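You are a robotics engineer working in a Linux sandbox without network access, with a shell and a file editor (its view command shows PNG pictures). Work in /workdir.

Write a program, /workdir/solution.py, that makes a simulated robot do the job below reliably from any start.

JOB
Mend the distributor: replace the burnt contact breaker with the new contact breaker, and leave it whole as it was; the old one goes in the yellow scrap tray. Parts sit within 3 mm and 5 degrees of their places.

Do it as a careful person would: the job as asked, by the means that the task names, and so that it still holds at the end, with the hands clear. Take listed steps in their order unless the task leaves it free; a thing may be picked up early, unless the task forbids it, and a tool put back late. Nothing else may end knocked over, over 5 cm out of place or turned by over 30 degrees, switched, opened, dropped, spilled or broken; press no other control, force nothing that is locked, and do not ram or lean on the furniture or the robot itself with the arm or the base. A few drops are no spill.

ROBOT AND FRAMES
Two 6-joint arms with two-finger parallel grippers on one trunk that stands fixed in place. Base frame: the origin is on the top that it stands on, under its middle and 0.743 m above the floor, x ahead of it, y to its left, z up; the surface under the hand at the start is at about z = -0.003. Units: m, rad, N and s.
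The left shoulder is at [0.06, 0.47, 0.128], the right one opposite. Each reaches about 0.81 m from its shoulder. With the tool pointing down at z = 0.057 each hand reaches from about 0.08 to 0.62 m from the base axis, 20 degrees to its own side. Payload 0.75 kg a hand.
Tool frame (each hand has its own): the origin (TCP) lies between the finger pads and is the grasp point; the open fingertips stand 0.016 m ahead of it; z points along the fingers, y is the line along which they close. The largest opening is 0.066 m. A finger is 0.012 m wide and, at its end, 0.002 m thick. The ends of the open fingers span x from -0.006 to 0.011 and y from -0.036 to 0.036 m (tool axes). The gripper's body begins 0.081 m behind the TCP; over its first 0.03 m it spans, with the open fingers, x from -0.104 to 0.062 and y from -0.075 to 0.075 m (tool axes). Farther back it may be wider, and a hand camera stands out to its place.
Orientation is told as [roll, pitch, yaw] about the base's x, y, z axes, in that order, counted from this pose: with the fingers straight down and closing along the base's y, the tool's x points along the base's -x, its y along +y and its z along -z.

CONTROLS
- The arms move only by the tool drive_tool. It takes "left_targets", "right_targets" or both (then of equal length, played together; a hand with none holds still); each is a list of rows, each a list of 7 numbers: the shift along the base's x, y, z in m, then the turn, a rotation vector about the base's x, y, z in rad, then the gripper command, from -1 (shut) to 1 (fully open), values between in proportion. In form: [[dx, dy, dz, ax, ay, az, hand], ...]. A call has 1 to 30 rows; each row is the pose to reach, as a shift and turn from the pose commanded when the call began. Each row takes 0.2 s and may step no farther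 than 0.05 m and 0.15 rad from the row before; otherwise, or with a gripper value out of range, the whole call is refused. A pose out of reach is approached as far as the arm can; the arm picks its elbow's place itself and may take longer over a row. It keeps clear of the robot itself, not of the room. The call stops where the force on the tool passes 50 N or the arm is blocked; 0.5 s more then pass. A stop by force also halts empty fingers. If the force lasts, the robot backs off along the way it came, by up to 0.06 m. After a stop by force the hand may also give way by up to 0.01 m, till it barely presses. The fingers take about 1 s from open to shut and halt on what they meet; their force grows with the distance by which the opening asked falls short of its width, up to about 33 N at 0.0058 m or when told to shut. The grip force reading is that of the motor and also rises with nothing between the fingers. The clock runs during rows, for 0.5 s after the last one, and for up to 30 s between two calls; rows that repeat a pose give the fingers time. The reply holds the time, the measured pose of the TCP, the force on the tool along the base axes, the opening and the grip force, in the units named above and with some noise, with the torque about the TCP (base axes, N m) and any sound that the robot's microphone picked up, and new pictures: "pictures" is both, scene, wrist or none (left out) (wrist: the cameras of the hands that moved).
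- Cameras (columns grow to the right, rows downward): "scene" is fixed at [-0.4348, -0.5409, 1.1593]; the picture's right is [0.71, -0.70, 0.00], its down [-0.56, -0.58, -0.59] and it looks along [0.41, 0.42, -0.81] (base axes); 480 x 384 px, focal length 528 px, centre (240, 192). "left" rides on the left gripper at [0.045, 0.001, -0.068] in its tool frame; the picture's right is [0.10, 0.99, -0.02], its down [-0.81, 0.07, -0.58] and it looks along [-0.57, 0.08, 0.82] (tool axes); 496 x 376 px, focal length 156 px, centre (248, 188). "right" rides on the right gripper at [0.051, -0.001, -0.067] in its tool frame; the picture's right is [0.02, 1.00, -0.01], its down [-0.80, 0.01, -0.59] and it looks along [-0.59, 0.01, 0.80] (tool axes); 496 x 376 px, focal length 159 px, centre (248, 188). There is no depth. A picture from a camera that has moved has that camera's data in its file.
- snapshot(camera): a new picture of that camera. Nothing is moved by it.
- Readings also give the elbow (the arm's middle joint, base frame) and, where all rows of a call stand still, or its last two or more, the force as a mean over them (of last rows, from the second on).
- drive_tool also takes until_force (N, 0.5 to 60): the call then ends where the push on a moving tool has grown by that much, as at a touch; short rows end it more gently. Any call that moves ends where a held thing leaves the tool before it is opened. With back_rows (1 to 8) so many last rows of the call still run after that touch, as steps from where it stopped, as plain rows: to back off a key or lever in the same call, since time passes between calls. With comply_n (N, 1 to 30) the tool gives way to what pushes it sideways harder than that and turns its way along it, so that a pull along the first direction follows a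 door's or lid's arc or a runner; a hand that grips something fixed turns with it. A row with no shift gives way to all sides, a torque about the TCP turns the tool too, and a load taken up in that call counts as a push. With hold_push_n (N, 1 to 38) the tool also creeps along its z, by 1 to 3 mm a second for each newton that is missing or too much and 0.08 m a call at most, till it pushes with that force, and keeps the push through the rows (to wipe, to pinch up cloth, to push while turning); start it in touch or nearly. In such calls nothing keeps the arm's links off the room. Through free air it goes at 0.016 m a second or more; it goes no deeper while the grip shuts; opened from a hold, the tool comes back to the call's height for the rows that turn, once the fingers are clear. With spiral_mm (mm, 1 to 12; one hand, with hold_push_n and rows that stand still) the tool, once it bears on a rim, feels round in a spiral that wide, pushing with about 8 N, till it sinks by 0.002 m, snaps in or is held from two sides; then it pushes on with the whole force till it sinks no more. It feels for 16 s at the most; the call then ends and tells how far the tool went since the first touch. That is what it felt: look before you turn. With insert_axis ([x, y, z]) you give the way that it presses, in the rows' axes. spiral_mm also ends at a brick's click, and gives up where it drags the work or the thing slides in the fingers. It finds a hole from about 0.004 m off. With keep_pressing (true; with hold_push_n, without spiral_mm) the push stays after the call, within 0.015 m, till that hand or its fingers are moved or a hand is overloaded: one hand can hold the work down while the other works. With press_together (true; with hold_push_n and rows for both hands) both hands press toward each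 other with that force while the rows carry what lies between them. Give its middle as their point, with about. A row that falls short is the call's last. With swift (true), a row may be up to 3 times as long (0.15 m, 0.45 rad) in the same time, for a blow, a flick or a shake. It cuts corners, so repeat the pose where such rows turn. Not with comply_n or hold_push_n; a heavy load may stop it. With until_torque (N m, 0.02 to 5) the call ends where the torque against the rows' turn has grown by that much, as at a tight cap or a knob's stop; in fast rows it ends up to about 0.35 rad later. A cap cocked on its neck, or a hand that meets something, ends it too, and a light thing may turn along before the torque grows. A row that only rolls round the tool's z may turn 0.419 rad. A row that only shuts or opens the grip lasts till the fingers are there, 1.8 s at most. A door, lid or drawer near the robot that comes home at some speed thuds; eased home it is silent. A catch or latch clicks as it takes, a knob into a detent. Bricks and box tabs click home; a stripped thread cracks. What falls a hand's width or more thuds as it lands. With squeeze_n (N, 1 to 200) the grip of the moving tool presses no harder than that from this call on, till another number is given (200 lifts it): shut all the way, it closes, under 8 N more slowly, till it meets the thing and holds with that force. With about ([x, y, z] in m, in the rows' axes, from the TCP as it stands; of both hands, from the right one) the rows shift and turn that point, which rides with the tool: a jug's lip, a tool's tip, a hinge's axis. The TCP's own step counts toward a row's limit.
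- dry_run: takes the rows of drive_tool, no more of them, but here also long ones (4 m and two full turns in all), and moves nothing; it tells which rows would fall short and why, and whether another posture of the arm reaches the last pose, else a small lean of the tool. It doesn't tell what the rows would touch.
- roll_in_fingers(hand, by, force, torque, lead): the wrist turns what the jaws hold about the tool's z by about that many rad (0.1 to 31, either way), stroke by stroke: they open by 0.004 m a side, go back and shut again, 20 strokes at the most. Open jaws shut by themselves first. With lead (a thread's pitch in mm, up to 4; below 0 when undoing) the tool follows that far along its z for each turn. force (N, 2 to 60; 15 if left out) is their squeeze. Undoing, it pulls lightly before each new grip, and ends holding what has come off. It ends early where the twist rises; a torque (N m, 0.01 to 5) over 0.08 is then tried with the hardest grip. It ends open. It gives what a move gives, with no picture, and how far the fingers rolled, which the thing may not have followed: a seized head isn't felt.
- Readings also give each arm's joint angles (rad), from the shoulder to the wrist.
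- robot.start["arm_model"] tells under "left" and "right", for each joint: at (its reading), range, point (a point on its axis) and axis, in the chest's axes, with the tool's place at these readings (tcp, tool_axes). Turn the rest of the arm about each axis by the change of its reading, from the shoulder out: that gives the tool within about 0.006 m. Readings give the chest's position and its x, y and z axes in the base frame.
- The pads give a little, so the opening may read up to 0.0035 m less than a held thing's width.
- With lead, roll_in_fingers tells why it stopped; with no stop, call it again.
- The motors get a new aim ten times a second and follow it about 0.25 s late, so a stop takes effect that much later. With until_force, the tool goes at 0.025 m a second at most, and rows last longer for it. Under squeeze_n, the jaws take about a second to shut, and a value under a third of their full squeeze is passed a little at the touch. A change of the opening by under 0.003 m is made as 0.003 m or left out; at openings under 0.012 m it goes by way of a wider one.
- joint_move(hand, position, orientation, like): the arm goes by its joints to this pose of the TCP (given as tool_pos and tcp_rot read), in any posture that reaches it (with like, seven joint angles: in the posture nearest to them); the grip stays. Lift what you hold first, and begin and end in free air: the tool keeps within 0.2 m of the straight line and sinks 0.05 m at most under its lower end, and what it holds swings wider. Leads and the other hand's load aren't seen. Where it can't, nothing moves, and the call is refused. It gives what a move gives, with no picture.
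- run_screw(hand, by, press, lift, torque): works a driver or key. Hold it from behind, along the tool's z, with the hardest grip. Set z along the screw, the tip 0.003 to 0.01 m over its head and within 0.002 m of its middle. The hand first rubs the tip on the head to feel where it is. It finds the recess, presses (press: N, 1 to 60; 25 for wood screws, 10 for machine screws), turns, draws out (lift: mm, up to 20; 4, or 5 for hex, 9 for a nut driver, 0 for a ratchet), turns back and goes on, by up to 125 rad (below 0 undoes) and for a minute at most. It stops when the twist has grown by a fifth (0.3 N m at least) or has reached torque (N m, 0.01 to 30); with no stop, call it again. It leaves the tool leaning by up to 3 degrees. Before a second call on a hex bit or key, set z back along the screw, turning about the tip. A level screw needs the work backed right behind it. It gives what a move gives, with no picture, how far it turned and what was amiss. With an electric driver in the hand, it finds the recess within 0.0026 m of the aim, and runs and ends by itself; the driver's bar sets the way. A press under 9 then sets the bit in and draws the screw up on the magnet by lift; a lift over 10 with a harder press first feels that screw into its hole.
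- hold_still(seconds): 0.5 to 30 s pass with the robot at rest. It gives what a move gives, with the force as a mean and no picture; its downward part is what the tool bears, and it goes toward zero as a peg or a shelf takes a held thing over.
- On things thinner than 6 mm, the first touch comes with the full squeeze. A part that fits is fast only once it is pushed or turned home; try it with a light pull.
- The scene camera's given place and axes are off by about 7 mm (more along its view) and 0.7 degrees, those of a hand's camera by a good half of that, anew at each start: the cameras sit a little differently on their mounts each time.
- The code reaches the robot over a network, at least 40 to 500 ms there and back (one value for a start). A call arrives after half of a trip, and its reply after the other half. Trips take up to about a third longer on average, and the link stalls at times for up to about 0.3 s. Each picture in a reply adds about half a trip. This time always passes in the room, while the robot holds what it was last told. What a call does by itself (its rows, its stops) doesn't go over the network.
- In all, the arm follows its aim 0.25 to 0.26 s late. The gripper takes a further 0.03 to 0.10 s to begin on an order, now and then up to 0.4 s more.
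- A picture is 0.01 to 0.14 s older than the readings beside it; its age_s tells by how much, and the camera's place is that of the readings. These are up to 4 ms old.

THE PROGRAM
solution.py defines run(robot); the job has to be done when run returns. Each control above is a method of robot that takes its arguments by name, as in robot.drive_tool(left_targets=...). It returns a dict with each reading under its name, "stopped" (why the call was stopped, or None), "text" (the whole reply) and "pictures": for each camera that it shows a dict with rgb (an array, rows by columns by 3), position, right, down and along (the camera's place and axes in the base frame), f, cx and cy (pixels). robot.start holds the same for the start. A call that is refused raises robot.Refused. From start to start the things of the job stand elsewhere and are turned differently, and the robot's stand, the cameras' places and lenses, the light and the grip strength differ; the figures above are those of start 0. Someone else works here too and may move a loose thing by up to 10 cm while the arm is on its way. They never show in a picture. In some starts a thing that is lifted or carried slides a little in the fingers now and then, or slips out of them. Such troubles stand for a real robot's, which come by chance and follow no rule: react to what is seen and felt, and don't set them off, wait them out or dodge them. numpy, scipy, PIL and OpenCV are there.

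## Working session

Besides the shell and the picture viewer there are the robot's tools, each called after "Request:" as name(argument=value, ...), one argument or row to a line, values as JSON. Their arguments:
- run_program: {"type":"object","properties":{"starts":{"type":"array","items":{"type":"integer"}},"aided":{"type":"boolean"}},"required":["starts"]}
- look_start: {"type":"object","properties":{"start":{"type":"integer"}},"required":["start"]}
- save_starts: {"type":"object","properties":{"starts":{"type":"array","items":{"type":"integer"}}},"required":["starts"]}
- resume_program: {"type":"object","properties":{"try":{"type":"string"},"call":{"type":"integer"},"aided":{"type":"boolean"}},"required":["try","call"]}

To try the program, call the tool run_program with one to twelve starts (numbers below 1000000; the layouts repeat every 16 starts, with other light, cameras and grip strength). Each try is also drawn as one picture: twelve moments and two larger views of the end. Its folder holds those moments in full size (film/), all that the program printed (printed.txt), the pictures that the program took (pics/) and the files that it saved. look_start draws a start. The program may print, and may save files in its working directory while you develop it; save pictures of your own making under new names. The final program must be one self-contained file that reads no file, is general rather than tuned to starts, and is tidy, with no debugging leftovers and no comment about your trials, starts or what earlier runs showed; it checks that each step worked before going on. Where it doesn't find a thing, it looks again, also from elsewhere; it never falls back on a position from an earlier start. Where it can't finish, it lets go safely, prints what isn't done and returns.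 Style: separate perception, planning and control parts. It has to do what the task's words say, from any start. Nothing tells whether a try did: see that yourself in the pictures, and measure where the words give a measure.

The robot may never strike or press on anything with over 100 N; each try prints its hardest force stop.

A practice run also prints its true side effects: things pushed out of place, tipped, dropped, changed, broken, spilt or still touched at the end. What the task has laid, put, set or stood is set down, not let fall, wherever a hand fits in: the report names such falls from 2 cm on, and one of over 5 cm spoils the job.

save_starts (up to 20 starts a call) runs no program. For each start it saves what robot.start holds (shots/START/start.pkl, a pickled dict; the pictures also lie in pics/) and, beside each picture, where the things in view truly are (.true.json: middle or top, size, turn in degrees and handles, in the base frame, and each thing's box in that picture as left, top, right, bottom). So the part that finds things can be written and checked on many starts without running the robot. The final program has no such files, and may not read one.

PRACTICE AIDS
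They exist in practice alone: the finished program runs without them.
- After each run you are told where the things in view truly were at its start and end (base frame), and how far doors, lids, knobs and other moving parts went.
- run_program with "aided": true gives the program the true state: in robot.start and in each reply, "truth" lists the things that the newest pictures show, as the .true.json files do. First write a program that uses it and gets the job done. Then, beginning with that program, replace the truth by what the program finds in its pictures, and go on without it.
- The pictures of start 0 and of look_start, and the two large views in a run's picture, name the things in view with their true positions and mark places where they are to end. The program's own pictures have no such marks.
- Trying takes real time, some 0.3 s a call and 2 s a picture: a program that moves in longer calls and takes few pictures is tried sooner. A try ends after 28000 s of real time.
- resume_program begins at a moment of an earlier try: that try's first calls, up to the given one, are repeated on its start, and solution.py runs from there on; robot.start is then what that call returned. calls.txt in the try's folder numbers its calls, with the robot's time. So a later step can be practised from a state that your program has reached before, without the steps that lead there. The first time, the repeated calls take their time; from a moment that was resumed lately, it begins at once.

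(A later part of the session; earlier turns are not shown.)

```bash
cd /workdir && cat src/00_head.py src/10_model.py src/15_shapes.py
```

```text
"""Replace the contact breaker of an ignition distributor.

The arms first calibrate themselves from their own pictures.  Cap, rotor arm and dust
shield are then taken off and parked, the burnt breaker is laid in the scrap tray, the
new one is set on its pins, and shield, rotor and cap go back on.

Parts of this file: geometry, robot model, perception, planning, control, job.
"""
import collections
import dataclasses
import functools
import itertools

import cv2
import numpy as np
from scipy import ndimage
from scipy.linalg import block_diag
from scipy.spatial import ConvexHull
from scipy.spatial.transform import Rotation

MM = 0.001
DEG = np.pi / 180
UP = np.array([0.0, 0.0, 1.0])


class StepFailed(Exception):
    """A step of the job did not work out."""


class Setback(StepFailed):
    """Something went amiss that another attempt may put right."""


# ======================================================================================
# Geometry: poses are 4 x 4 matrices
# ======================================================================================

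def rotation(vector):
    return Rotation.from_rotvec(vector).as_matrix()


def rotation_vector(matrix):
    return Rotation.from_matrix(matrix).as_rotvec()


def rot_y(angle):
    c, s = np.cos(angle), np.sin(angle)
    return np.array([[c, 0, s], [0, 1, 0], [-s, 0, c]])


def rot_z(angle):
    c, s = np.cos(angle), np.sin(angle)
    return np.array([[c, -s, 0], [s, c, 0], [0, 0, 1]])


def pose(position=(0, 0, 0), axes=np.eye(3)):
    frame = np.eye(4)
    frame[:3, :3], frame[:3, 3] = axes, position
    return frame


def inverse(frame):
    return pose(-frame[:3, :3].T @ frame[:3, 3], frame[:3, :3].T)


def apply(frame, points):
    return np.asarray(points, float) @ frame[:3, :3].T + frame[:3, 3]


def shifted(frame, shift):
    return pose(frame[:3, 3] + shift, frame[:3, :3])


def at_height(frame, height):
    return shifted(frame, UP * (height - frame[2, 3]))


def difference(target, frame):
    """Shift and turn, in base axes, that take `frame` to `target`."""
    return np.r_[target[:3, 3] - frame[:3, 3], rotation_vector(target[:3, :3] @ frame[:3, :3].T)]


def distance(target, frame):
    return np.linalg.norm(target[:3, 3] - frame[:3, 3])


def direction(target, frame):
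    return unit(target[:3, 3] - frame[:3, 3])


def displaced(frame, step):
    return pose(frame[:3, 3] + step[:3], rotation(step[3:6]) @ frame[:3, :3])


def wrap(angle, period=2 * np.pi):
    return (angle + period / 2) % period - period / 2


def unit(vectors):
    return vectors / np.maximum(np.linalg.norm(vectors, axis=-1, keepdims=True), 1e-12)


def heading(frame):
    """Turn of a frame about the vertical, read from its y axis."""
    return np.arctan2(-frame[0, 1], frame[1, 1])


def tilt(frame):
    return np.arccos(np.clip(frame[2, 2], -1, 1))


def pointing_down(position, yaw, lean=(0, 0, 0)):
    """Tool pose with the fingers down, turned by `yaw` and then by the vector `lean`."""
    return pose(position, rotation(lean) @ rot_z(yaw) @ np.diag([-1.0, 1.0, -1.0]))


def level(angle):
    """The horizontal direction at this angle from the x axis."""
    return np.array([np.cos(angle), np.sin(angle), 0])


def cross_matrices(v):
    zero = np.zeros(len(v))
    return np.stack([zero, -v[:, 2], v[:, 1], v[:, 2], zero, -v[:, 0],
                     -v[:, 1], v[:, 0], zero], 1).reshape(-1, 3, 3)


# ======================================================================================
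# Robot model
# ======================================================================================

class Kinematics:
    """One arm: waist, shoulder, elbow and a spherical wrist, with its calibration."""

    def __init__(self, start, hand):
        model = start["arm_model"][hand]
        real = [i for i, axis in enumerate(model["axis"]) if np.any(axis)]
        chest = UP * start["chest position"][2]
        points = np.array(model["point"])[real] + chest
        tool = pose(np.array(model["tcp"]) + chest, np.array(model["tool_axes"]).T)
        self.shoulder = points[1]
        self.lengths = np.linalg.norm(np.diff([*points[[1, 2, 4]], tool[:3, 3]], axis=0), axis=1)
        joints = self.joints(tool)
        sense = np.sign(np.sum(self.jacobian(joints)[3:].T * np.array(model["axis"])[real], 1))
        room = (np.array(model["range"]) - np.array(model["at"])[:, None])[real]
        self.limits = np.sort(joints[:, None] + sense[:, None] * room, axis=1)
        picture = start["pictures"][hand]
        self.nominal_mount = inverse(read_tool(start, hand)) @ read_camera(picture)
        self.lens = picture["f"], np.array([picture["cx"], picture["cy"]]) - 0.5, np.array(picture["rgb"].shape[1::-1])
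        self.errors = np.zeros(12)  # six encoder offsets, then the camera's shift and turn

    def chain(self, q):
        """Elbow, wrist centre, tool pose and joint axes."""
        waist = rot_z(q[0])
        forearm = waist @ rot_y(q[1] + q[2]) @ rot_z(q[3])
        tool = forearm @ rot_y(q[4]) @ rot_z(q[5])
        elbow = self.shoulder + self.lengths[0] * (waist @ rot_y(q[1]))[:, 2]
        wrist = elbow + self.lengths[1] * forearm[:, 2]
        axes = np.array([UP, waist[:, 1], waist[:, 1], forearm[:, 2], forearm[:, 1], tool[:, 2]])
        return elbow, wrist, pose(wrist + self.lengths[2] * tool[:, 2], tool), axes

    def tool(self, q):
        return self.chain(q)[2]

    def jacobian(self, q):
        elbow, wrist, tool, axes = self.chain(q)
        pivots = np.array([self.shoulder, self.shoulder, elbow, wrist, wrist, wrist])
        return np.vstack([np.cross(axes, tool[:3, 3] - pivots).T, axes.T])

    def joints(self, tool):
        """Joint angles for a tool pose; the elbow is straight where it is too far away."""
        upper, fore, hand = self.lengths
        reach = tool[:3, 3] - hand * tool[:3, 2] - self.shoulder
        waist = np.arctan2(reach[1], reach[0])
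        elbow = np.arccos(np.clip((reach @ reach - upper ** 2 - fore ** 2) / (2 * upper * fore), -1, 1))
        shoulder = (np.arctan2(np.hypot(*reach[:2]), reach[2])
                    - np.arctan2(fore * np.sin(elbow), upper + fore * np.cos(elbow)))
        w = (rot_z(waist) @ rot_y(shoulder + elbow)).T @ tool[:3, :3]
        return np.array([waist, shoulder, elbow, np.arctan2(w[1, 2], w[0, 2]),
                         np.arccos(np.clip(w[2, 2], -1, 1)), np.arctan2(w[2, 1], -w[2, 0])])

    @property
    def offsets(self):
        return self.errors[:6]

    def camera(self, read_joints, errors=None):
        """True pose of the hand's camera at these joint readings."""
        errors = self.errors if errors is None else errors
        return self.tool(read_joints + errors[:6]) @ displaced(self.nominal_mount, errors[6:])

    def margin(self, tool):
        """How far (rad) the arm stays from its joint stops and singular postures."""
        q = self.joints(tool)
        read = q - self.offsets
        return min(np.min(read - self.limits[:, 0]), np.min(self.limits[:, 1] - read),
                   q[2] - 0.25, q[4] - 0.2, 1.5 - abs(q[3]))


def read_tool(reply, hand):
    axes = Rotation.from_euler("xyz", reply[hand + "_tcp_rot"]).as_matrix()
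    return pose(reply[hand + "_tool_pos"], axes @ np.diag([-1.0, 1.0, -1.0]))


def read_camera(picture):
    axes = np.array([picture["right"], picture["down"], picture["along"]]).T
    return pose(picture["position"], Rotation.from_matrix(axes).as_matrix())


# ======================================================================================
# Shapes of the parts and of the fingers, in millimetres
# ======================================================================================

EDGE_SPACING = 1.0
FAR = 45 * MM
SKIN = 0.15  # rays may graze a solid this deeply without being hidden by it


def line_samples(a, b):
    """Points along a straight edge, with its direction."""
    length = np.linalg.norm(b - a)
    samples = np.empty((int(length / EDGE_SPACING), 6))
    samples[:, :3] = a + np.outer((np.arange(len(samples)) + 0.5) / max(len(samples), 1), b - a)
    samples[:, 3:] = (b - a) / max(length, 1e-9)
    return samples


class Round:
    """An upright cylinder or cone, perhaps with a bore."""

    def __init__(self, paint, radius, low, high, at=(0, 0), top_radius=None, bore=0, covered=False):
        self.paint, self.low, self.high, self.bore = paint, low, high, bore
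        self.at = np.array(at, float)
        self.radii = radius, top_radius or radius
        self.flare = (self.radii[1] - radius) / (high - low)
        rims = [(self.radii[1], high), (bore, high)] * (not covered) + [(radius, low)] * (high - low > 1)
        self.samples = np.vstack([self.rim(*rim) for rim in rims])

    def rim(self, radius, height):
        angle = np.linspace(0, 2 * np.pi, int(2 * np.pi * radius / EDGE_SPACING), endpoint=False)
        c, s = np.cos(angle), np.sin(angle)
        return np.c_[self.at + radius * np.c_[c, s], np.full(len(c), height), -s, c, 0 * c]

    def edges(self, eye):
        found = [self.samples]
        towards = eye[:2] - self.at
        cosine = (self.radii[0] + self.flare * (eye[2] - self.low)) / max(np.hypot(*towards), 1e-6)
        for side in (-1, 1) if abs(cosine) < 1 else ():
            angle = np.arctan2(towards[1], towards[0]) + side * np.arccos(cosine)
            out = np.array([np.cos(angle), np.sin(angle)])
            found.append(line_samples(np.append(self.at + self.radii[0] * out, self.low),
                                      np.append(self.at + self.radii[1] * out, self.high)))
        return np.vstack(found)

    def _crossings(self, eye, rays, radius):
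        start = eye[:2] - self.at
        a, b = np.sum(rays[:, :2] ** 2, 1) + 1e-12, rays[:, :2] @ start
        half = np.sqrt(np.maximum(b * b - a * (start @ start - radius ** 2), 0))
        return (-b - half) / a, (half - b) / a

    def entry(self, eye, rays):
        """Multiple of each ray at which it enters the solid; infinite where it misses."""
        near, far = self._crossings(eye, rays, min(self.radii) - SKIN)
        ends = (np.array([[self.low + SKIN], [self.high - SKIN]]) - eye[2]) / (rays[:, 2] + 1e-12)
        enter, leave = np.maximum(near, ends.min(0)), np.minimum(far, ends.max(0))
        if self.bore:
            near, far = self._crossings(eye, rays, self.bore + SKIN)
            enter = np.where((near < enter) & (enter < far), far, enter)
        return np.where((enter < leave) & (leave > 0), enter, np.inf)

    def distance(self, points):
        radius = np.hypot(*(points[:, :2] - self.at).T)
        out = (radius - np.interp(points[:, 2], (self.low, self.high), self.radii)) / np.hypot(1, self.flare)
        out = np.maximum(out, self.bore - radius) if self.bore else out
        over = np.maximum(points[:, 2] - self.high, self.low - points[:, 2])
        return np.where((out > 0) & (over > 0), np.hypot(out, over), np.maximum(out, over))


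class Loft:
    """A convex solid between two outlines with matching corners."""

    def __init__(self, paint, first, second):
        self.paint = paint
        first, second = np.array(first, float), np.array(second, float)
        self.planes = np.unique(ConvexHull(np.vstack([first, second])).equations.round(6), axis=0)
        pairs = [*zip(first, np.roll(first, 1, 0)), *zip(second, np.roll(second, 1, 0)), *zip(first, second)]
        self.samples = np.vstack([line_samples(a, b) for a, b in pairs])

    def edges(self, eye):
        return self.samples

    def entry(self, eye, rays):
        slope = rays @ self.planes[:, :3].T + 1e-12
        reach = -(self.planes[:, :3] @ eye + self.planes[:, 3] + SKIN) / slope
        enter = np.where(slope < 0, reach, -np.inf).max(1)
        leave = np.where(slope > 0, reach, np.inf).min(1)
        return np.where((enter < leave) & (leave > 0), enter, np.inf)

    def distance(self, points):
        return (self.planes[:, :3] @ points.T + self.planes[:, 3:]).max(0)


def block(paint, x, y, z):
    corners = [(x[0], y[0]), (x[1], y[0]), (x[1], y[1]), (x[0], y[1])]
    return Loft(paint, *([(*corner, level) for corner in corners] for level in z))


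class Thing:
    """Solids at a pose, with a size factor."""

    def __init__(self, solids, frame, scale=1.0):
        self.solids, self.frame, self.scale = solids, frame, scale

    @property
    def position(self):
        return self.frame[:3, 3]

    def at(self, frame):
        return Thing(self.solids, frame, self.scale)

    def to_world(self, points):
        return apply(self.frame, np.asarray(points, float) * self.scale * MM)

    def to_local(self, points):
        return apply(inverse(self.frame), points) / (self.scale * MM)

    def entries(self, eye, points):
        """For each solid, the share of the way from the eye to each point at which it is met."""
        eye = self.to_local(eye)
        rays = self.to_local(points) - eye
        return np.array([solid.entry(eye, rays) for solid in self.solids])

    def gap(self, points):
        """Distance to the nearest of the points, or FAR if it is more than that."""
        local = self.to_local(points)
        local = local[np.all((local > self.bounds[0] - FAR / MM) & (local < self.bounds[1] + FAR / MM), 1)]
        if len(local) == 0:
            return FAR
        return min(FAR, *(solid.distance(local).min() * self.scale * MM for solid in self.solids))

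    def outline(self):
        """Points along all edges, some millimetres apart."""
        return self.to_world(np.vstack([solid.samples[::3, :3] for solid in self.solids]))

    def bounds(self):
        """Lowest and highest coordinates, in the thing's own axes and units."""
        local = self.to_local(self.outline)
        return np.array([local.min(0), local.max(0)])

    def ball(self):
        """Centre and radius of a sphere round the thing."""
        centre = self.to_world(self.bounds.mean(0))
        return centre, np.linalg.norm(self.outline - centre, axis=1).max()

    @property
    def centre(self):
        return self.ball[0]

    def offset_from(self, other):
        """How far any of its points lies from that of the same thing at another pose."""
        return np.linalg.norm(self.outline - other.outline, axis=1).max()

    def turned(self, turn, about=None):
        """The thing turned by a rotation vector about a point, by default its centre."""
        about = self.centre if about is None else about
        return self.at(pose(about, rotation(turn)) @ shifted(self.frame, -about))

    def visible_edges(self, view, others=()):
        """Points on the edges that this view shows, and the edges' directions."""
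        samples = np.vstack([solid.edges(self.to_local(view.eye)) for solid in self.solids])
        points, directions = self.to_world(samples[:, :3]), samples[:, 3:] @ self.frame[:3, :3].T
        shown = view.sees(points, (self, *others))
        return points[shown], directions[shown]

    def visible_surface(self, view, others=(), across=30):
        """Points spread evenly over what this view shows of the thing, and their paints."""
        centre, radius = self.ball
        along = unit(centre - view.eye)
        right = unit(np.cross(view.camera[:3, 1], along))
        steps = np.linspace(-1.1, 1.1, across) * radius
        aims = (centre + steps[:, None, None] * right + steps[:, None] * np.cross(along, right)).reshape(-1, 3)
        entries = self.entries(view.eye, aims)
        hit = np.isfinite(entries.min(0))
        points = view.eye + (aims[hit] - view.eye) * entries.min(0)[hit, None]
        paints = np.array([PAINTS.index(solid.paint) for solid in self.solids])[entries.argmin(0)[hit]]
        shown = view.sees(points, others)
        return points[shown], paints[shown]


def breaker(lever, frame, eye):
    """Two tubes and the web between them, with the spring on one side and the heel on the other."""
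    return [Round(lever, 5.4, 0, 16.1, (-8, 0), bore=3.1), Round(frame, 4.4, 0, 15.6, (7.6, 0), bore=2, covered=True),
            Round(eye, 4.4, 15.6, 16.1, (7.6, 0), bore=2), block(frame, (-3.5, 4.5), (-4.2, 3.8), (0, 15.3)),
            block(lever, (-6, 6.6), (-5.8, -4.6), (3, 12.8)), block(lever, (-3, 0.4), (3, 5.8), (4.3, 11.5))]


PAINTS = ["red", "yellow", "black", "light", "steel"]
TOWERS = [((0, 0), 77.4)] + [((13.7 * a, 13.7 * b), 70.0) for a in (-1, 1) for b in (-1, 1)]
CAP = ([Round("red", 35.8, 0, 31.5), Round("red", 27.1, 31.5, 54.8)]
       + [Round("red", 5.9, 54.8, top - 0.8, at) for at, top in TOWERS]
       + [Round("yellow", 3.7, top - 0.8, top, at) for at, top in TOWERS])
ROTOR = [Round("black", 10.8, 0, 18.7), block("black", (8, 19.3), (-3.8, 3.8), (10.4, 18.7)),
         block("yellow", (-2.3, 22.1), (-2.7, 2.7), (18.7, 19.6))]
SHIELD = [Round("light", 27.5, 0, 21.3, bore=8.7)]
BREAKER = breaker("red", "steel", "light")
BURNT = breaker("black", "black", "black")
BODY = [Round("light", 35.8, -6.2, -0.2), Round("light", 32.5, -0.2, 2.8), Round("light", 31.4, 6.6, 7, bore=28.6),
        Round("yellow", 28.6, 3.0, 3.4), Round("light", 7.3, 3.4, 28.2), Round("light", 5.5, 28.2, 39.1),
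        Round("light", 5.5, 39.1, 40.5, top_radius=4.5)]
BODY_HEIGHT = 87.4  # from the bench up to the cap's seat
STAND = [Round("light", 34, -20, -6.2), block("red", (-23, 23), (-23, 23), (-82, -20)),
         block("red", (-53, 53), (-42, 42), (-BODY_HEIGHT, -80))]
VACUUM_CAN = [Round("light", 6, 30, 48), Round("light", 6, 47, 53, top_radius=20.5), Round("light", 20.5, 53, 58),
              Round("light", 20.5, 58, 69, top_radius=4), Round("light", 2.5, 69, 81)]
TRAY_HEIGHT, TRAY_FLOOR, TRAY_WALL = 25, 4, 5


def stand_under(cap):
    """Foot and vacuum can of the distributor on which this cap sits."""
    can = cap.frame @ pose(-23 * cap.scale * MM * UP, rot_y(-np.pi / 2))
    return [Thing(STAND, cap.frame, cap.scale), Thing(VACUUM_CAN, can, cap.scale)]


def tray(length, width):
    x, y, z = np.array([-length, length]) / 2, np.array([-width, width]) / 2, (0, TRAY_HEIGHT)
    return ([block("yellow", x, y, (-1, 0))]
            + [block("yellow", (end, end - np.sign(end) * TRAY_WALL), y, z) for end in x]
            + [block("yellow", x, (end, end - np.sign(end) * TRAY_WALL), z) for end in y])


MAST_FOOT = [Round("light", 50, 0, 45)]


def robot_mounts(base):
    """The mast between the arms, and the arms' feet."""
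    return [Thing([Round("black", 55, -12, 0), *MAST_FOOT, Round("black", 44, 45, 57), Round("black", 34, 57, 94)], base),
            Thing([Round("light", 19, low, low + 25) for low in range(0, 300, 25)], base @ pose(0.09 * UP, rot_y(-18 * DEG))),
            *(Thing([block("black", (-45, 165), (-120, 120), (-20, 80))], base @ pose([0, y, 0])) for y in (-0.47, 0.47))]


FULL_OPENING = 0.066
FINGER_SEEN = [[(8.3, 15, 1.0), (-1.4, 15, 1.0), (-11.5, -56, 14), (25.3, -43, 11.5)],  # x, z, thickness
               [(25.3, -43, 11.5), (-11.5, -56, 14), (-11, -75, 30), (27, -75, 30), (34, -54, 24), (33, -49, 18)]]
FINGER_HULL = [[(9, 15.5, 2), (-3, 15.5, 2), (-24, -52, 25), (31, -52, 25)],
               [(31, -52, 25), (-24, -52, 25), (-24, -77, 25), (31, -77, 25)]]


def finger(outline, side, opening):
    inner = opening / MM / 2
    return Loft("black", [(x, side * inner, z) for x, z, _ in outline],
                [(x, side * (inner + thickness), z) for x, z, thickness in outline])


@functools.lru_cache
def fingers(opening):
    """The fingers as they look, in the tool's axes."""
    return Thing([finger(outline, side, opening) for outline in FINGER_SEEN for side in (-1, 1)], pose())


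@functools.lru_cache
def jaws(opening):
    """The room that the fingers take, in the tool's axes."""
    return Thing([finger(outline, side, opening) for outline in FINGER_HULL for side in (-1, 1)], pose())


PALM = [block("black", (-21, 21), (-75, 75), (-97, -77)), block("black", (-28, 28), (-28, 28), (-130, -97)),
        block("black", (-111, -28), (-24, 24), (-133, -97)), block("black", (36, 62), (-12, 12), (-90, -66)),
        Round("black", 40, -235, -130)]
FOREARM = [Round("black", 30, low, low + 30) for low in range(0, 300, 60)]
PAD_POINT = np.array([3.4, 0, 9]) * MM  # where the pads hold a thing, in the tool's axes
FINGERTIP = 15.5 * MM
```

```bash
cd /workdir && cat src/20_calib.py src/30_fit.py
```

```text
# ======================================================================================
# Perception: pictures and self-calibration
# ======================================================================================

class Camera:
    """A hand's camera at certain joint readings; what the hand holds is given in the tool's axes."""

    def __init__(self, kin, read_joints, opening, load=None):
        self.kin, self.read_joints, self.opening, self.load = kin, read_joints, opening, load
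        self.focal, self.centre, self.size = kin.lens
        self.locate()

    def locate(self):
        """Take the camera's and the tool's pose from the present calibration."""
        self.camera = self.kin.camera(self.read_joints)
        self.tool = self.kin.tool(self.read_joints + self.kin.offsets)
        self.eye = self.camera[:3, 3]
        self.hand = [thing.at(self.tool @ thing.frame) for thing in (fingers(self.opening), self.load) if thing]

    def project(self, points):
        local = (np.asarray(points) - self.eye) @ self.camera[:3, :3]
        return local[..., :2] / np.maximum(local[..., 2:], 1e-3) * self.focal + self.centre

    def contains(self, points, border=4):
        pixels = self.project(points)
        ahead = (np.asarray(points) - self.eye) @ self.camera[:3, 2] > 0.01
        return ahead & np.all((pixels > border) & (pixels < self.size - 1 - border), -1)

    def sees(self, points, things):
        """Which points lie in the picture and behind none of the things."""
        shown = self.contains(points)
        for thing in things:
            centre, radius = thing.ball
            rays = points - self.eye
            share = np.clip(rays @ (centre - self.eye) / np.sum(rays ** 2, 1), 0, 1)
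            near = shown & (np.linalg.norm(self.eye + share[:, None] * rays - centre, axis=1) < radius)
            if near.any():
                shown[near] = thing.entries(self.eye, points[near]).min(0) > 1
        return shown


class View(Camera):
    """A picture of a hand's camera."""

    def __init__(self, kin, picture, opening, load=None):
        super().__init__(kin, kin.joints(read_camera(picture) @ inverse(kin.nominal_mount)), opening, load)
        self.rgb = np.ascontiguousarray(picture["rgb"], dtype=np.uint8)

    def mask(self, things):
        """Pixels in which these things show."""
        mask = np.zeros(self.rgb.shape[:2], np.uint8)
        for thing in things:
            for solid in thing.solids:
                points = thing.to_world(solid.samples[:, :3])
                points = points[(points - self.eye) @ self.camera[:3, 2] > 0.005]
                if len(points):
                    cv2.fillConvexPoly(mask, cv2.convexHull(np.int32(self.project(points).round())), 1)
        return mask > 0

    def sample(self, image, points, shifts):
        """Values of an image of this view where the points show, a row for each shift of them."""
        local, moved = np.float32((points - self.eye) @ self.camera[:3, :3]), np.float32(shifts @ self.camera[:3, :3])
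        x, y, z = local.T[:, None] + moved.T[..., None]
        zoom, (column, row) = np.float32(self.focal) / np.maximum(z, 1e-3), np.float32(self.centre)
        return cv2.remap(image, x * zoom + column, y * zoom + row, cv2.INTER_LINEAR, borderMode=cv2.BORDER_REPLICATE)

    def colours(self, pixels):
        """Interpolated colours at an array of rows by columns of pixel positions."""
        pixels = pixels.astype(np.float32)
        return cv2.remap(self.smooth, pixels[..., 0], pixels[..., 1], cv2.INTER_CUBIC,
                         borderMode=cv2.BORDER_REPLICATE)

    def smooth(self):
        return cv2.GaussianBlur(self.rgb.astype(np.float32), (0, 0), 0.6)

    def hand_mask(self):
        return self.mask(self.hand)

    def edge_field(self):
        """Products xx, xy and yy of the unit normals of the picture's clear edges."""
        dx, dy = (cv2.Sobel(self.smooth, -1, *order, scale=1 / 8) for order in ((1, 0), (0, 1)))
        field = np.stack([(dx * dx).sum(2), (dx * dy).sum(2), (dy * dy).sum(2)], -1)
        power = field[..., 0] + field[..., 2]
        return cv2.GaussianBlur(field / (ndimage.maximum_filter(power, 5) + FAINT_EDGE ** 2)[..., None], (0, 0), 0.5)


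class Calibrator:
    """Bundle adjustment of encoder offsets and camera mounts on natural features."""

    PRIOR = np.r_[np.array([0.7, 0.7, 0.7, 2.5, 2.5, 2.5]) * DEG, [4 * MM] * 3, [0.4 * DEG] * 3]
    JITTER = np.r_[[0.15 * MM] * 3, [0.02 * DEG] * 3]
    PIXEL_NOISE = 0.3

    def __init__(self, kinematics):
        self.kinematics = list(kinematics)
        self.sift = cv2.SIFT_create(nfeatures=900, contrastThreshold=0.012, enable_precise_upscale=True)
        self.views, self.features, self.links = [], [], []
        self.cloud = np.zeros((0, 3))

    def add(self, view):
        """Match a new picture against all earlier ones."""
        grey = cv2.cvtColor(view.rgb, cv2.COLOR_RGB2GRAY)
        keys, descriptors = self.sift.detectAndCompute(grey, np.uint8(~ndimage.binary_dilation(view.hand_mask, iterations=12)))
        if len(keys) < 20:
            return
        spots = (np.array([key.pt for key in keys]) - view.centre) / view.focal
        descriptors = np.sqrt(descriptors / descriptors.sum(1, keepdims=True))
        for index, (old_spots, old_descriptors) in enumerate(self.features):
            new, old = self._match(descriptors, old_descriptors)
            if len(new) < 18:
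                continue
            _, good = cv2.findEssentialMat(spots[new], old_spots[old], np.eye(3),
                                           cv2.RANSAC, 0.99, 0.8 / view.focal, 200)
            if good is not None and good.sum() >= 16:
                good = good.ravel() > 0
                self.links += [((len(self.views), a), (index, b)) for a, b in zip(new[good], old[good])]
        self.views.append(view)
        self.features.append((spots, descriptors))

    @staticmethod
    def _match(first, second):
        likeness = first @ second.T
        rows, best = np.arange(len(first)), likeness.argmax(1)
        runner_up, winner = np.partition(likeness, -2, axis=1)[:, -2:].T
        clear = (likeness.argmax(0)[best] == rows) & (1 - winner < 0.6 * (1 - runner_up))
        return rows[clear], best[clear]

    def _tracks(self):
        """View index, point index and image position of every observation."""
        parent = {}

        def root(node):
            while parent.setdefault(node, node) != node:
                parent[node] = parent[parent[node]]
                node = parent[node]
            return node

        for a, b in self.links:
            parent[root(a)] = root(b)
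        groups = {}
        for node in list(parent):
            groups.setdefault(root(node), []).append(node)
        tracks = [g for g in groups.values() if len(g) >= 3 and len({v for v, _ in g}) == len(g)]
        if len(tracks) < 40:
            raise StepFailed("too few features to calibrate the arms")
        rows = np.array([(v, n, *self.features[v][0][k]) for n, g in enumerate(tracks) for v, k in g])
        return rows[:, 0].astype(int), rows[:, 1].astype(int), rows[:, 2:]

    @staticmethod
    def _triangulate(cameras, point, spots):
        rays = unit(np.einsum("nij,nj->ni", cameras[:, :3, :3], np.c_[spots, np.ones(len(spots))]))
        eyes = cameras[:, :3, 3]
        across = np.eye(3) - rays[:, :, None] * rays[:, None]
        a, b = np.zeros((point.max() + 1, 3, 3)), np.zeros((point.max() + 1, 3))
        np.add.at(a, point, across + 1e-4 * np.eye(3))
        np.add.at(b, point, np.einsum("nij,nj->ni", across, eyes) + 1e-4 * (eyes + rays))
        return np.linalg.solve(a, b[..., None])[..., 0]

    def _reduced_system(self, cameras, cloud, view, point, spots, softness):
        """Normal equations for the camera poses, with the points eliminated."""
        focal = np.array([v.focal for v in self.views])[view]
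        axes, sight = cameras[view, :3, :3], cloud[point] - cameras[view, :3, 3]
        local = np.einsum("nji,nj->ni", axes, sight)
        depth = np.maximum(local[:, 2:], 0.01)
        residual = (local[:, :2] / depth - spots) * focal[:, None]
        miss = np.linalg.norm(residual, axis=1)
        weight = (local[:, 2] > 0.02) / np.hypot(1, miss / softness) / self.PIXEL_NOISE
        lens = np.concatenate([np.eye(2) / depth[:, None], (-local[:, :2] / depth ** 2)[..., None]], 2)
        by_point = lens @ axes.transpose(0, 2, 1) * (focal * weight)[:, None, None]
        by_camera = np.concatenate([-by_point, by_point @ cross_matrices(sight)], 2)
        residual = residual * weight[:, None]
        n_views, n_points = len(cameras), len(cloud)
        cc, pp = np.zeros((n_views, 6, 6)), np.tile(10 * np.eye(3), (n_points, 1, 1))
        c_pull, p_pull = np.zeros((n_views, 6)), np.zeros((n_points, 3))
        np.add.at(cc, view, by_camera.transpose(0, 2, 1) @ by_camera)
        np.add.at(pp, point, by_point.transpose(0, 2, 1) @ by_point)
        np.add.at(c_pull, view, np.einsum("nij,ni->nj", by_camera, residual))
        np.add.at(p_pull, point, np.einsum("nij,ni->nj", by_point, residual))
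        cp = np.zeros((n_views, 6, n_points, 3))
        cp[view, :, point, :] = by_camera.transpose(0, 2, 1) @ by_point
        cp, pp_inverse = cp.reshape(-1, n_points, 3), np.linalg.inv(pp)
        gain = np.einsum("anj,njk->ank", cp, pp_inverse).reshape(6 * n_views, -1)
        cp = cp.reshape(6 * n_views, -1)

        def point_step(camera_step):
            return -np.einsum("nij,nj->ni", pp_inverse, p_pull + (camera_step @ cp).reshape(-1, 3))

        spread = np.sqrt(np.trace(pp_inverse, axis1=1, axis2=2))
        return block_diag(*cc) - gain @ cp.T, c_pull.ravel() - gain @ p_pull.ravel(), point_step, miss, spread

    def _sensitivity(self):
        """Change of every camera pose with the arms' errors and with its own reading noise."""
        by_errors = np.zeros((len(self.views), 6, len(self.kinematics), 12))
        for n, view in enumerate(self.views):
            for k, nudge in enumerate(1e-5 * np.eye(12)):
                nudged = view.kin.camera(view.read_joints, view.kin.errors + nudge)
                by_errors[n, :, self.kinematics.index(view.kin), k] = difference(nudged, view.camera) / 1e-5
        return np.hstack([by_errors.reshape(6 * len(self.views), -1), np.eye(6 * len(self.views))])

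    def solve(self):
        """Update the arms' calibration and the cloud of well-measured points."""
        view, point, spots = self._tracks()
        jitter = np.zeros((len(self.views), 6))
        stiffness = np.r_[np.tile(self.PRIOR, len(self.kinematics)), np.tile(self.JITTER, len(self.views))] ** -2
        for round_, softness in enumerate([12, 10, 8, 6, 4, 3, 2, 1.5, 1, 1, 0.7, 0.5, 0.5, 0.5, 0.5, 0.5]):
            cameras = np.array([displaced(v.camera, j) for v, j in zip(self.views, jitter)])
            if round_ in (0, 2, 4, 6, 9):
                cloud = self._triangulate(cameras[view], point, spots)
                chain = self._sensitivity()
            hessian, pull, point_step, miss, spread = self._reduced_system(
                cameras, cloud, view, point, spots, softness)
            state = np.r_[np.ravel([kin.errors for kin in self.kinematics]), jitter.ravel()]
            step = -np.linalg.solve(chain.T @ hessian @ chain + np.diag(stiffness),
                                    chain.T @ pull + stiffness * state)
            cloud = cloud + point_step(chain @ step)
            for n, kin in enumerate(self.kinematics):
                kin.errors = kin.errors + step[12 * n:12 * n + 12]
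            jitter += step[12 * len(self.kinematics):].reshape(-1, 6)
            for v in self.views:
                v.locate()
        if np.median(miss) > 0.8:
            raise StepFailed("the calibration of the arms does not fit the pictures")
        share = np.bincount(point, miss < 1.0) / np.bincount(point)
        self.cloud = cloud[(spread < 4 * MM) & (share > 0.75)]


# ======================================================================================
# Perception: fitting shapes to pictures
# ======================================================================================

FAINT_EDGE = 5.0  # colour change a pixel at which an edge counts half


def edge_normals(view, points, directions):
    """Pixels of edge points, the edges' normals there, and how long a piece each stands for."""
    pixels = view.project(points)
    along = view.project(points + MM * directions) - pixels
    return pixels, unit(along)[:, ::-1] * [1, -1], np.minimum(np.linalg.norm(along, axis=1) / 1.5, 1)


def edge_profiles(view, pixels, normals, offsets):
    """Contrast across each edge, at these offsets along its normal."""
    spots = pixels[:, None] + np.r_[offsets[0] - 0.5, offsets, offsets[-1] + 0.5][:, None] * normals[:, None]
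    along = (normals[:, ::-1] * [0.7, -0.7])[:, None]
    colours = (view.colours(spots - along) + view.colours(spots + along)) / 2
    return np.linalg.norm(colours[:, 2:] - colours[:, :-2], axis=2)


def nearest_edges(view, pixels, normals, reach):
    """Distance to the likeliest edge along each normal, and how far it can be trusted."""
    offsets = np.arange(-np.ceil(2 * reach + 2), np.ceil(2 * reach + 2) + 0.1, 0.5)
    contrast = edge_profiles(view, pixels, normals, offsets)
    before, here, after = contrast[:, :-2], contrast[:, 1:-1], contrast[:, 2:]
    place = offsets[1:-1] + 0.25 * (after - before) / np.maximum(2 * here - before - after, 1e-6)
    trust = ((here >= before) & (here > after)) * here ** 2 / (here ** 2 + FAINT_EDGE ** 2)
    trust = trust * (0.5 + 0.5 * here / (here + 5 * FAINT_EDGE)) / (1 + (place / reach) ** 2) ** 2
    trust *= (here / (ndimage.maximum_filter1d(here, 13, axis=1) + 1e-6)) ** 2  # halos of sharpened edges
    best = np.arange(len(pixels)), trust.argmax(1)
    return np.clip(place[best], offsets[0], offsets[-1]), trust[best]


def edge_sensitivity(view, points, normals):
    """Pixels by which each point moves along its normal for a metre along each base axis."""
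    local = (points - view.eye) @ view.camera[:3, :3]
    in_camera = np.c_[normals, -np.sum(normals * local[:, :2], 1) / local[:, 2]]
    return in_camera * view.focal / local[:, 2:] @ view.camera[:3, :3].T


def fit_edges(thing, views, spread, others=(), reaches=(2, 1.5, 1, 1, 1), axes=np.eye(3)):
    """Move a thing until its edges lie on those of the pictures.

    `spread` tells how far it may be off: shift and turn along `axes`, and relative size.
    Returns the thing and the share of its edges that were found.
    """
    prior, axes = thing, block_diag(axes, axes, 1)
    stiffness = axes @ np.diag(np.maximum(spread, 1e-7) ** -2.0) @ axes.T
    found = 0.0
    for reach in reaches:
        hessian = stiffness.copy()
        pull = stiffness @ np.r_[difference(prior.frame, thing.frame), np.log(prior.scale / thing.scale)]
        found, expected = 0.0, 1e-6
        for view in views:
            points, directions = thing.visible_edges(view, [*others, *view.hand])
            if len(points) == 0:
                continue
            pixels, normals, lengths = edge_normals(view, points, directions)
            offsets, trust = nearest_edges(view, pixels, normals, reach)
            by_shift, lever = edge_sensitivity(view, points, normals), points - thing.position
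            rows = np.c_[by_shift, np.cross(lever, by_shift), np.sum(lever * by_shift, 1)]
            weighted = rows.T * trust * lengths / reach ** 2
            hessian, pull = hessian + weighted @ rows, pull + weighted @ offsets
            found, expected = found + trust @ lengths, expected + lengths.sum()
        step = np.linalg.solve(hessian, pull)
        thing = Thing(thing.solids, displaced(thing.frame, step), thing.scale * np.exp(step[6]))
        found /= expected
    return thing, found


def leeway(side, height, lean, turn, size=0.0):
    """Spread for `fit_edges`, from millimetres and degrees."""
    return np.array([side * MM, side * MM, height * MM, lean * DEG, lean * DEG, turn * DEG, size])


def paint_scores(colours, backdrop):
    """How well colours suit each of the paints, from -1 to 1, against a backdrop's colour."""
    logs, backdrop = np.log(np.maximum(colours, 0) + 8), np.log(backdrop + 8)
    red, yellow = logs[..., 0] - logs[..., 1], logs[..., 1] - logs[..., 2]
    lighter = logs.mean(-1) - backdrop.mean()
    is_red = (red - 0.33) / 0.15
    is_yellow = (yellow - 0.3 - 3 * np.maximum(red - 0.3, 0)) / 0.15
    plain = 1 - np.maximum(is_red, is_yellow)
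    return np.tanh(np.stack([np.minimum(is_red, 2 - is_yellow), is_yellow, np.minimum((-lighter - 0.4) / 0.3, plain),
                             np.minimum((lighter - 0.2) / 0.2, plain), np.minimum(0.3, plain)], -1))


def look_up(image, pixels):
    pixels = pixels.astype(np.float32)
    return cv2.remap(image, pixels[..., 0], pixels[..., 1], cv2.INTER_LINEAR, borderMode=cv2.BORDER_REPLICATE)


class Matcher:
    """Rates poses of a thing near one place by the paints and edges that the views show."""

    EDGE_WEIGHT = 4.0

    def __init__(self, near, views, others=(), paint_weight=1.0):
        self.views, self.others, self.paint_weight = views, list(others), paint_weight
        self.paints = [self._paint_map(view, *near.ball) for view in views]

    @staticmethod
    def _paint_map(view, centre, radius):
        rows, columns = np.indices(view.hand_mask.shape)
        column, row = view.project(centre)
        away = np.hypot(rows - row, columns - column) / view.focal * np.linalg.norm(centre - view.eye) / radius
        around = (away > 0.8) & (away < 2.2) & ~view.hand_mask
        scores = paint_scores(view.smooth, np.median(view.smooth[around if around.any() else ~around], 0))
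        scores[view.hand_mask, PAINTS.index("black")] = 0.5
        return scores.astype(np.float32)

    def rate(self, thing, shifts=np.zeros((1, 3)), with_edges=True):
        """How well paints and edges agree, for each shift of the thing."""
        paint, edge = np.zeros((2, len(shifts)))
        area = length = 1e-6
        for view, paint_map in zip(self.views, self.paints):
            points, paints = thing.visible_surface(view, [*self.others, *view.hand])
            if len(points) == 0:
                continue
            scores = view.sample(paint_map, points, shifts)[:, np.arange(len(points)), paints]
            weights = np.bincount(paints)[paints] ** -0.5  # a small patch of another paint tells much
            paint, area = paint + scores @ weights, area + weights.sum()
            points, directions = thing.visible_edges(view, [*self.others, *view.hand]) if with_edges else ((), ())
            if len(points):
                _, normals, lengths = edge_normals(view, points, directions)
                weights = lengths[:, None] * normals[:, [0, 0, 1]] * normals[:, [0, 1, 1]] * [1, 2, 1]
                field = view.sample(view.edge_field, points, shifts)
                edge, length = edge + field.reshape(len(shifts), -1) @ np.float32(weights.ravel()), length + lengths.sum()
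        return self.paint_weight * paint / area + self.EDGE_WEIGHT * edge / length

    def score(self, thing):
        return self.rate(thing)[0]

    def best(self, things, shifts, count=1, with_edges=True):
        """The likeliest of these poses, each under its best shift."""
        ranked = []
        for thing in things:
            scores = self.rate(thing, shifts, with_edges)
            ranked.append((scores.max(), thing.at(shifted(thing.frame, shifts[scores.argmax()]))))
        return [thing for _, thing in sorted(ranked, key=lambda entry: -entry[0])[:count]]


def lattice(step, *spans):
    """Shifts on a grid that reaches by the `spans` vectors to either side."""
    counts = [int(np.ceil(np.linalg.norm(span) / step)) for span in spans]
    return np.array(list(itertools.product(*(np.linspace(-1, 1, 2 * n + 1) for n in counts)))) @ np.array(spans)


def level_lattice(step, span):
    return lattice(step, [span, 0, 0], [0, span, 0])


def angles(step, span):
    """Angles to either side of zero, or all round if `span` is a half turn."""
    count = int(np.ceil(span / step - 1e-6))
    return np.linspace(-span, span, 2 * count + 1)[int(span >= np.pi):]
```

```bash
cd /workdir && cat src/40_find.py src/45_bench.py
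```

```text
# ======================================================================================
# Perception: finding things
# ======================================================================================

class TopView:
    """The paints of the working area on one level, from sight lines that pass the known things."""

    CELL = 2 * MM

    def __init__(self, views, height, things=()):
        x, y = np.meshgrid(np.arange(-0.08, 0.36, self.CELL), np.arange(-0.45, 0.45, self.CELL), indexing="ij")
        self.points = np.stack([x, y, np.full_like(x, height)], -1)
        total, count = np.zeros((*x.shape, len(PAINTS))), np.zeros(x.shape)
        for view in views:
            pixels, sight = view.project(self.points), self.points - view.eye
            shown = (-sight[..., 2] > 0.4 * np.linalg.norm(sight, axis=-1)) & view.contains(self.points)
            shown &= look_up(np.uint8(ndimage.binary_dilation(view.mask([*things, *view.hand]), iterations=2)), pixels) == 0
            if shown.any():
                colours = view.colours(pixels)[shown]
                total[shown] += paint_scores(colours, np.median(colours, 0))
                count += shown
        self.scores = (total - 0.5) / (count[..., None] + 0.5)

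    def spots(self, paint, radius, count):
        """Middles of the patches that look most like this paint."""
        score = ndimage.gaussian_filter(self.scores[..., PAINTS.index(paint)], radius / 2 / self.CELL)
        peaks = (score == ndimage.maximum_filter(score, int(4 * radius / self.CELL))) & (score > -0.7)
        return self.points[peaks][np.argsort(-score[peaks])][:count]

    def largest_patch(self, paint):
        labels, _ = ndimage.label(ndimage.binary_opening(self.scores[..., PAINTS.index(paint)] > 0.4, iterations=2))
        sizes = np.bincount(labels.ravel())[1:]
        return self.points[labels == 1 + sizes.argmax()] if len(sizes) else np.zeros((0, 3))


def turns_of(thing, span, step=15 * DEG, about=None):
    """The thing turned about the vertical, by up to `span` either way."""
    return [thing.turned(UP * angle, thing.position if about is None else about) for angle in angles(step, span)]


def settle(guesses, views, others, shift, rise):
    """Fit a resting thing that is near one of the guesses; also gives its score."""
    matcher = Matcher(guesses[0], views, others)
    fits = []
    for rough in matcher.best(guesses, level_lattice(2 * MM, shift), 3, with_edges=False):
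        turn = 10 * DEG if len(guesses) > 1 else 0
        near, = matcher.best(turns_of(rough, turn, 5 * DEG), level_lattice(0.8 * MM, min(shift, 4 * MM)))
        fits.append(fit_edges(near, views, leeway(2, rise / MM, 0, 0.4 * turn / DEG), others)[0])
    scores = [matcher.score(fit) for fit in fits]
    return fits[np.argmax(scores)], max(scores)


def fit_in_hand(thing, view, others, is_round):
    """Fit a held thing, which may have slid and turned between the pads; also gives its score."""
    axes, pads = view.tool[:3, :3], apply(view.tool, PAD_POINT)
    shifts = lattice(0.8 * MM, 8 * MM * axes[:, 0], 8 * MM * axes[:, 2])
    turns = [5 * DEG * (swing * axes[:, 1] + spin * thing.frame[:3, 2])
             for swing in (0, -1, 1) for spin in ((0,) if is_round else (0, -1, 1, -2, 2))]
    matcher = Matcher(thing, [view], others, paint_weight=0.25)

    def fitted(start, swing):
        spread = np.r_[np.array([0.7, 0.4, 0.5]) * MM, np.array([swing, swing, 0 if is_round else 2]) * DEG, 0]
        return fit_edges(start, [view], spread, others, axes=axes)[0]

    def merit(fit):
        return matcher.score(fit) - 0.02 * fit.offset_from(thing) / MM

    best = fitted(thing, 0.3)
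    for _ in range(6):
        starts = matcher.best([best.turned(turn, pads) for turn in turns], shifts, 3)
        rival = max((fitted(start, 1.0) for start in starts), key=merit)
        if merit(rival) < merit(best) + 0.05:
            break
        best = rival
    return best, matcher.score(best)


def clearness(camera, thing, others):
    """How large and how completely a camera sees a thing."""
    shown, _ = thing.visible_surface(camera, [*others, *camera.hand], 14)
    return len(shown) ** 2 / np.sum((thing.centre - camera.eye) ** 2)


def clearest_views(views, thing, others, count):
    worth = np.array([clearness(view, thing, others) for view in views])
    return [views[index] for index in np.argsort(-worth)[:count] if worth[index] > 0]


def find_seated_cap(views):
    """The cap on the distributor, with its x axis pointing away from the vacuum can."""
    for spot in TopView(views, 1.5 * BODY_HEIGHT * MM).spots("red", 0.03, 3):
        guesses = [Thing(CAP, pose([*spot[:2], BODY_HEIGHT * scale * MM], rot_z(turn * DEG)), scale)
                   for scale in np.arange(0.96, 1.21, 0.04) for turn in range(0, 90, 15)]
        middling = guesses[len(guesses) // 2]
        matcher = Matcher(middling, clearest_views(views, middling, (), 6), paint_weight=0.5)
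        fits = []
        for rough in matcher.best(guesses, lattice(3 * MM, *15 * MM * np.eye(3)), 3):
            near, = matcher.best(turns_of(rough, 8 * DEG, 4 * DEG), lattice(MM, *2 * MM * np.eye(3)))
            fits.append(fit_edges(near, views, leeway(4, 4, 0, 5, 0.03), reaches=(3, 2, 2, 1.5, 1, 1, 1))[0])
        cap = max(fits, key=matcher.score)
        print([(desc(f),round(matcher.score(f),2)) for f in fits])
        if matcher.score(cap) > 1.2:
            return max((cap.turned(UP * quarter * np.pi / 2, cap.position) for quarter in range(4)),
                       key=lambda turned: stand_score(turned, views))
    raise StepFailed("the distributor is not in sight")


def stand_score(cap, views):
    """How well the views show the distributor's foot and vacuum can where this cap has them."""
    score = 0
    for thing, other in itertools.permutations(stand_under(cap)):
        score += Matcher(thing, clearest_views(views, thing, [cap, other], 5), [cap, other]).score(thing)
    return score


def find_mast(views, others):
    """Where the robot's own mast stands as the calibrated arms see it."""
    foot = Thing(MAST_FOOT, pose())
    near = clearest_views(views, foot, others, 10)
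    foot, = Matcher(foot, near, others).best([foot], lattice(1.5 * MM, *np.diag([12, 12, 4]) * MM))
    return fit_edges(foot, near, leeway(3, 2, 0, 0), others)[0].frame


def find_leaflet(cloud, floor):
    """A wedge behind the board on which most of the cloud's points lie."""
    points = cloud[(cloud[:, 2] > floor + 0.02) & (cloud[:, 2] < 0.4) & (np.hypot(cloud[:, 0] - 0.2, cloud[:, 1]) < 0.45)]
    if len(points) < 30:
        raise StepFailed("the leaflet's stand is not in sight")
    a, b, c = points[np.random.default_rng(0).integers(len(points), size=(3, 300))]
    normals = unit(np.cross(b - a, c - a) + 1e-9)
    level = np.abs(normals @ points.T - np.sum(normals * a, 1)[:, None]) < 4 * MM
    board = points[level[level.sum(1).argmax()]]
    normal = np.linalg.svd(board - board.mean(0), full_matrices=False)[2][2]
    normal *= np.sign(normal[0])
    frame = pose([*board.mean(0)[:2], floor], rot_z(np.arctan2(normal[1], normal[0])))
    local = apply(inverse(frame), board) / MM
    top, slope = local[:, 2].max() + 20, -normal[2] / np.hypot(*normal[:2])
    foot, ridge = slope * (np.array([0, top]) - local[:, 2].mean())
    profile = [(foot, 0), (ridge, top), (ridge + 60, top), (ridge + 60, 0)]
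    ends = local[:, 1].min() - 35, local[:, 1].max() + 35
    return Thing([Loft("light", *([(x, end, z) for x, z in profile] for end in ends))], frame)


def find_tray(views, floor, things):
    """The yellow tray, or None."""
    patch = TopView(views, floor + TRAY_HEIGHT * MM, things).largest_patch("yellow")
    if len(patch) * TopView.CELL ** 2 < 0.06 ** 2:
        return None
    middle, sides, angle = cv2.minAreaRect(np.float32(patch[:, :2] / MM))
    rough = Thing(tray(*sides), pose([*np.multiply(middle, MM), floor], rot_z(angle * DEG)))
    return fit_edges(rough, clearest_views(views, rough, things, 6), leeway(3, 0, 0, 3, 0.03), things, (3, 2, 1.5, 1))[0]


# ======================================================================================
# Perception: what is where
# ======================================================================================

Hold = collections.namedtuple("Hold", "point width yaws skew fits_seat")  # millimetres and degrees


@dataclasses.dataclass(eq=False)
class Part:
    """A loose thing: what is known of its kind, in millimetres, and where it is."""

    name: str
    solids: list
    period: float            # turn after which it looks the same; 0 if it is round
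    holds: list = ()
    home: tuple = (0, 0, 0)  # its seat, from that of the cap
    gate: float = 0          # height over the seat at which it has to be lined up
    lift: float = 0          # height over the seat at which it is free
    depot: tuple = ()        # where it is best parked: metres ahead and to the side
    clicks: bool = False
    scrap: bool = False
    squeeze: float = 200     # newtons
    seated: bool = True
    seat: np.ndarray = None
    thing: Thing = None      # None while it is held or lost


def parts_list():
    all_round = range(0, 360, 15)
    cap_hold, shield_hold = Hold((0, 0, 41), 54.2, all_round, 0, True), Hold((0, 0, 14), 55, all_round, 0, True)
    rotor_hold = Hold((0, 0, 9), 21.6, (0, 15, 30, 150, 165, 180, 195, 210, 330, 345), 0, True)
    breaker_holds = [Hold((-0.7, 0, 10), 25.4, (90, 270), 10, True), Hold((-8, 0, 10), 11.4, (0, 180), 10, False),
                     Hold((0, 0, 10), 11.6, (0, 180), 10, False), Hold((8.6, -0.7, 10), 10.2, (0, 180), 10, False)]
    breaker_facts = 2 * np.pi, breaker_holds, (0.7, -14.2, 3.4), 12, 12, (0.10, 0.16)
    return [Part("cap", CAP, np.pi / 2, [cap_hold], (0, 0, 0), 10, 52, (0.21, 0.29), clicks=True),
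            Part("rotor arm", ROTOR, 2 * np.pi, [rotor_hold], (0, 0, 28.1), 15, 15, (0.18, 0.17), clicks=True),
            Part("dust shield", SHIELD, 0, [shield_hold], (0, 0, 3.4), 8, 41, (0.06, 0.27), squeeze=15),
            Part("burnt breaker", BURNT, *breaker_facts, scrap=True),
            Part("new breaker", BREAKER, *breaker_facts, seated=False),
            Part("scrap tray", [], np.pi, seated=False)]


class Bench:
    """What is known of the things on the bench."""

    RECOGNISED = 1.0  # least score of a fit that is believed

    def __init__(self, views, cloud):
        self.survey = views
        self.parts = self.cap, self.rotor, self.shield, self.burnt, self.breaker, self.tray = parts_list()
        self.untouched = [part for part in self.parts if part.seated]
        self.barred_spots = []
        self.set_distributor(find_seated_cap(views))
        self.leaflet = find_leaflet(cloud, self.floor)
        self.mounts = robot_mounts(find_mast(views, [self.cap.thing, *self.stand]))
        self.spot(self.tray, views)
        self.spot(self.breaker, views)

    def set_distributor(self, cap):
        """Place the distributor and all that it holds under its cap."""
        self.scale = cap.scale
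        self.floor = cap.position[2] - BODY_HEIGHT * cap.scale * MM
        self.body, self.stand = Thing(BODY, cap.frame, cap.scale), stand_under(cap)
        for part in self.parts:
            part.seat = pose(cap.to_world(part.home), cap.frame[:3, :3])
            if part.seated:
                part.thing = self.shape(part, part.seat)

    def shape(self, part, frame):
        return Thing(part.solids, frame, self.scale)

    def things(self, but=None, with_bowl=True):
        """All things except one part; without the bowl, also except the distributor's top and what sits there."""
        parts = [part.thing for part in self.parts if part is not but and (with_bowl or not part.seated)]
        things = [*self.mounts, *self.stand, self.leaflet, self.body if with_bowl else None, *parts]
        return [thing for thing in things if thing]

    def spot(self, part, views):
        """Search the whole bench for a part."""
        others = self.things(part)
        if part is self.tray:
            part.thing = find_tray(views, self.floor, [thing for thing in others if thing is not self.burnt.thing])
            return part.thing is not None
        shape = self.shape(part, pose())
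        top_view = TopView(views, self.floor + 1.5 * shape.centre[2], others)
        fits = [(None, self.RECOGNISED)]
        for spot in top_view.spots(part.solids[0].paint, part.solids[0].radii[0] * MM, 4):
            guess = shape.at(pose([*spot[:2], self.floor]))
            near = clearest_views(views, guess, others, 5)
            if near:
                fits.append(settle(turns_of(guess, part.period / 2), near, others, 14 * MM, 2 * MM))
        part.thing, _ = max(fits, key=lambda fit: fit[1])
        part.seated = False
        return part.thing is not None

    def measure(self, part, views):
        """Fit a part to close views of where it is believed to be; it is lost if it is not there."""
        if part is self.cap and part in self.untouched:
            self.set_distributor(fit_edges(part.thing, views + self.survey, leeway(3, 3, 0.3, 3, 0.02))[0])
        if part.seated:
            guesses, shift, rise = turns_of(part.thing, part.period / 2, about=self.body.position), 2 * MM, MM
        else:
            guesses, shift, rise = turns_of(part.thing, part.period / 2), 12 * MM, 2 * MM
        thing, score = settle(guesses, views, self.things(part), shift, rise)
        part.thing = thing if score > self.RECOGNISED else None
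        if part.thing and part in self.untouched:
            self._note_seat(part)
        return part.thing is not None

    def _note_seat(self, part):
        """Remember how a part sat before it was first touched."""
        self.untouched.remove(part)
        if part is self.burnt:  # its pins stand square to the body, which is measured better
            squares = turns_of(self.shape(part, part.seat), np.pi, np.pi / 2, self.body.position)
            square = min(squares, key=part.thing.offset_from)
            part.thing = square if square.offset_from(part.thing) < 4 * MM else part.thing
            self.breaker.seat = part.thing.frame
        part.seat = part.thing.frame

    def has_moved(self, part, view):
        """Whether this view shows that a part is not where it was."""
        others = self.things(part)
        if len(part.thing.visible_surface(view, [*others, *view.hand])[0]) < 0.5 * len(part.thing.visible_surface(view)[0]) + 1:
            return False
        thing, score = settle(turns_of(part.thing, min(part.period, 15 * DEG)), [view], others, 6 * MM, 0)
        return score < self.RECOGNISED or thing.offset_from(part.thing) > (10 if part is self.tray else 3.5) * MM

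    def is_in_tray(self, part):
        place, (low, high) = self.tray.thing.to_local(part.thing.centre), self.tray.thing.bounds
        return bool(np.all((low + TRAY_WALL < place) & (place < high - TRAY_WALL)))
```

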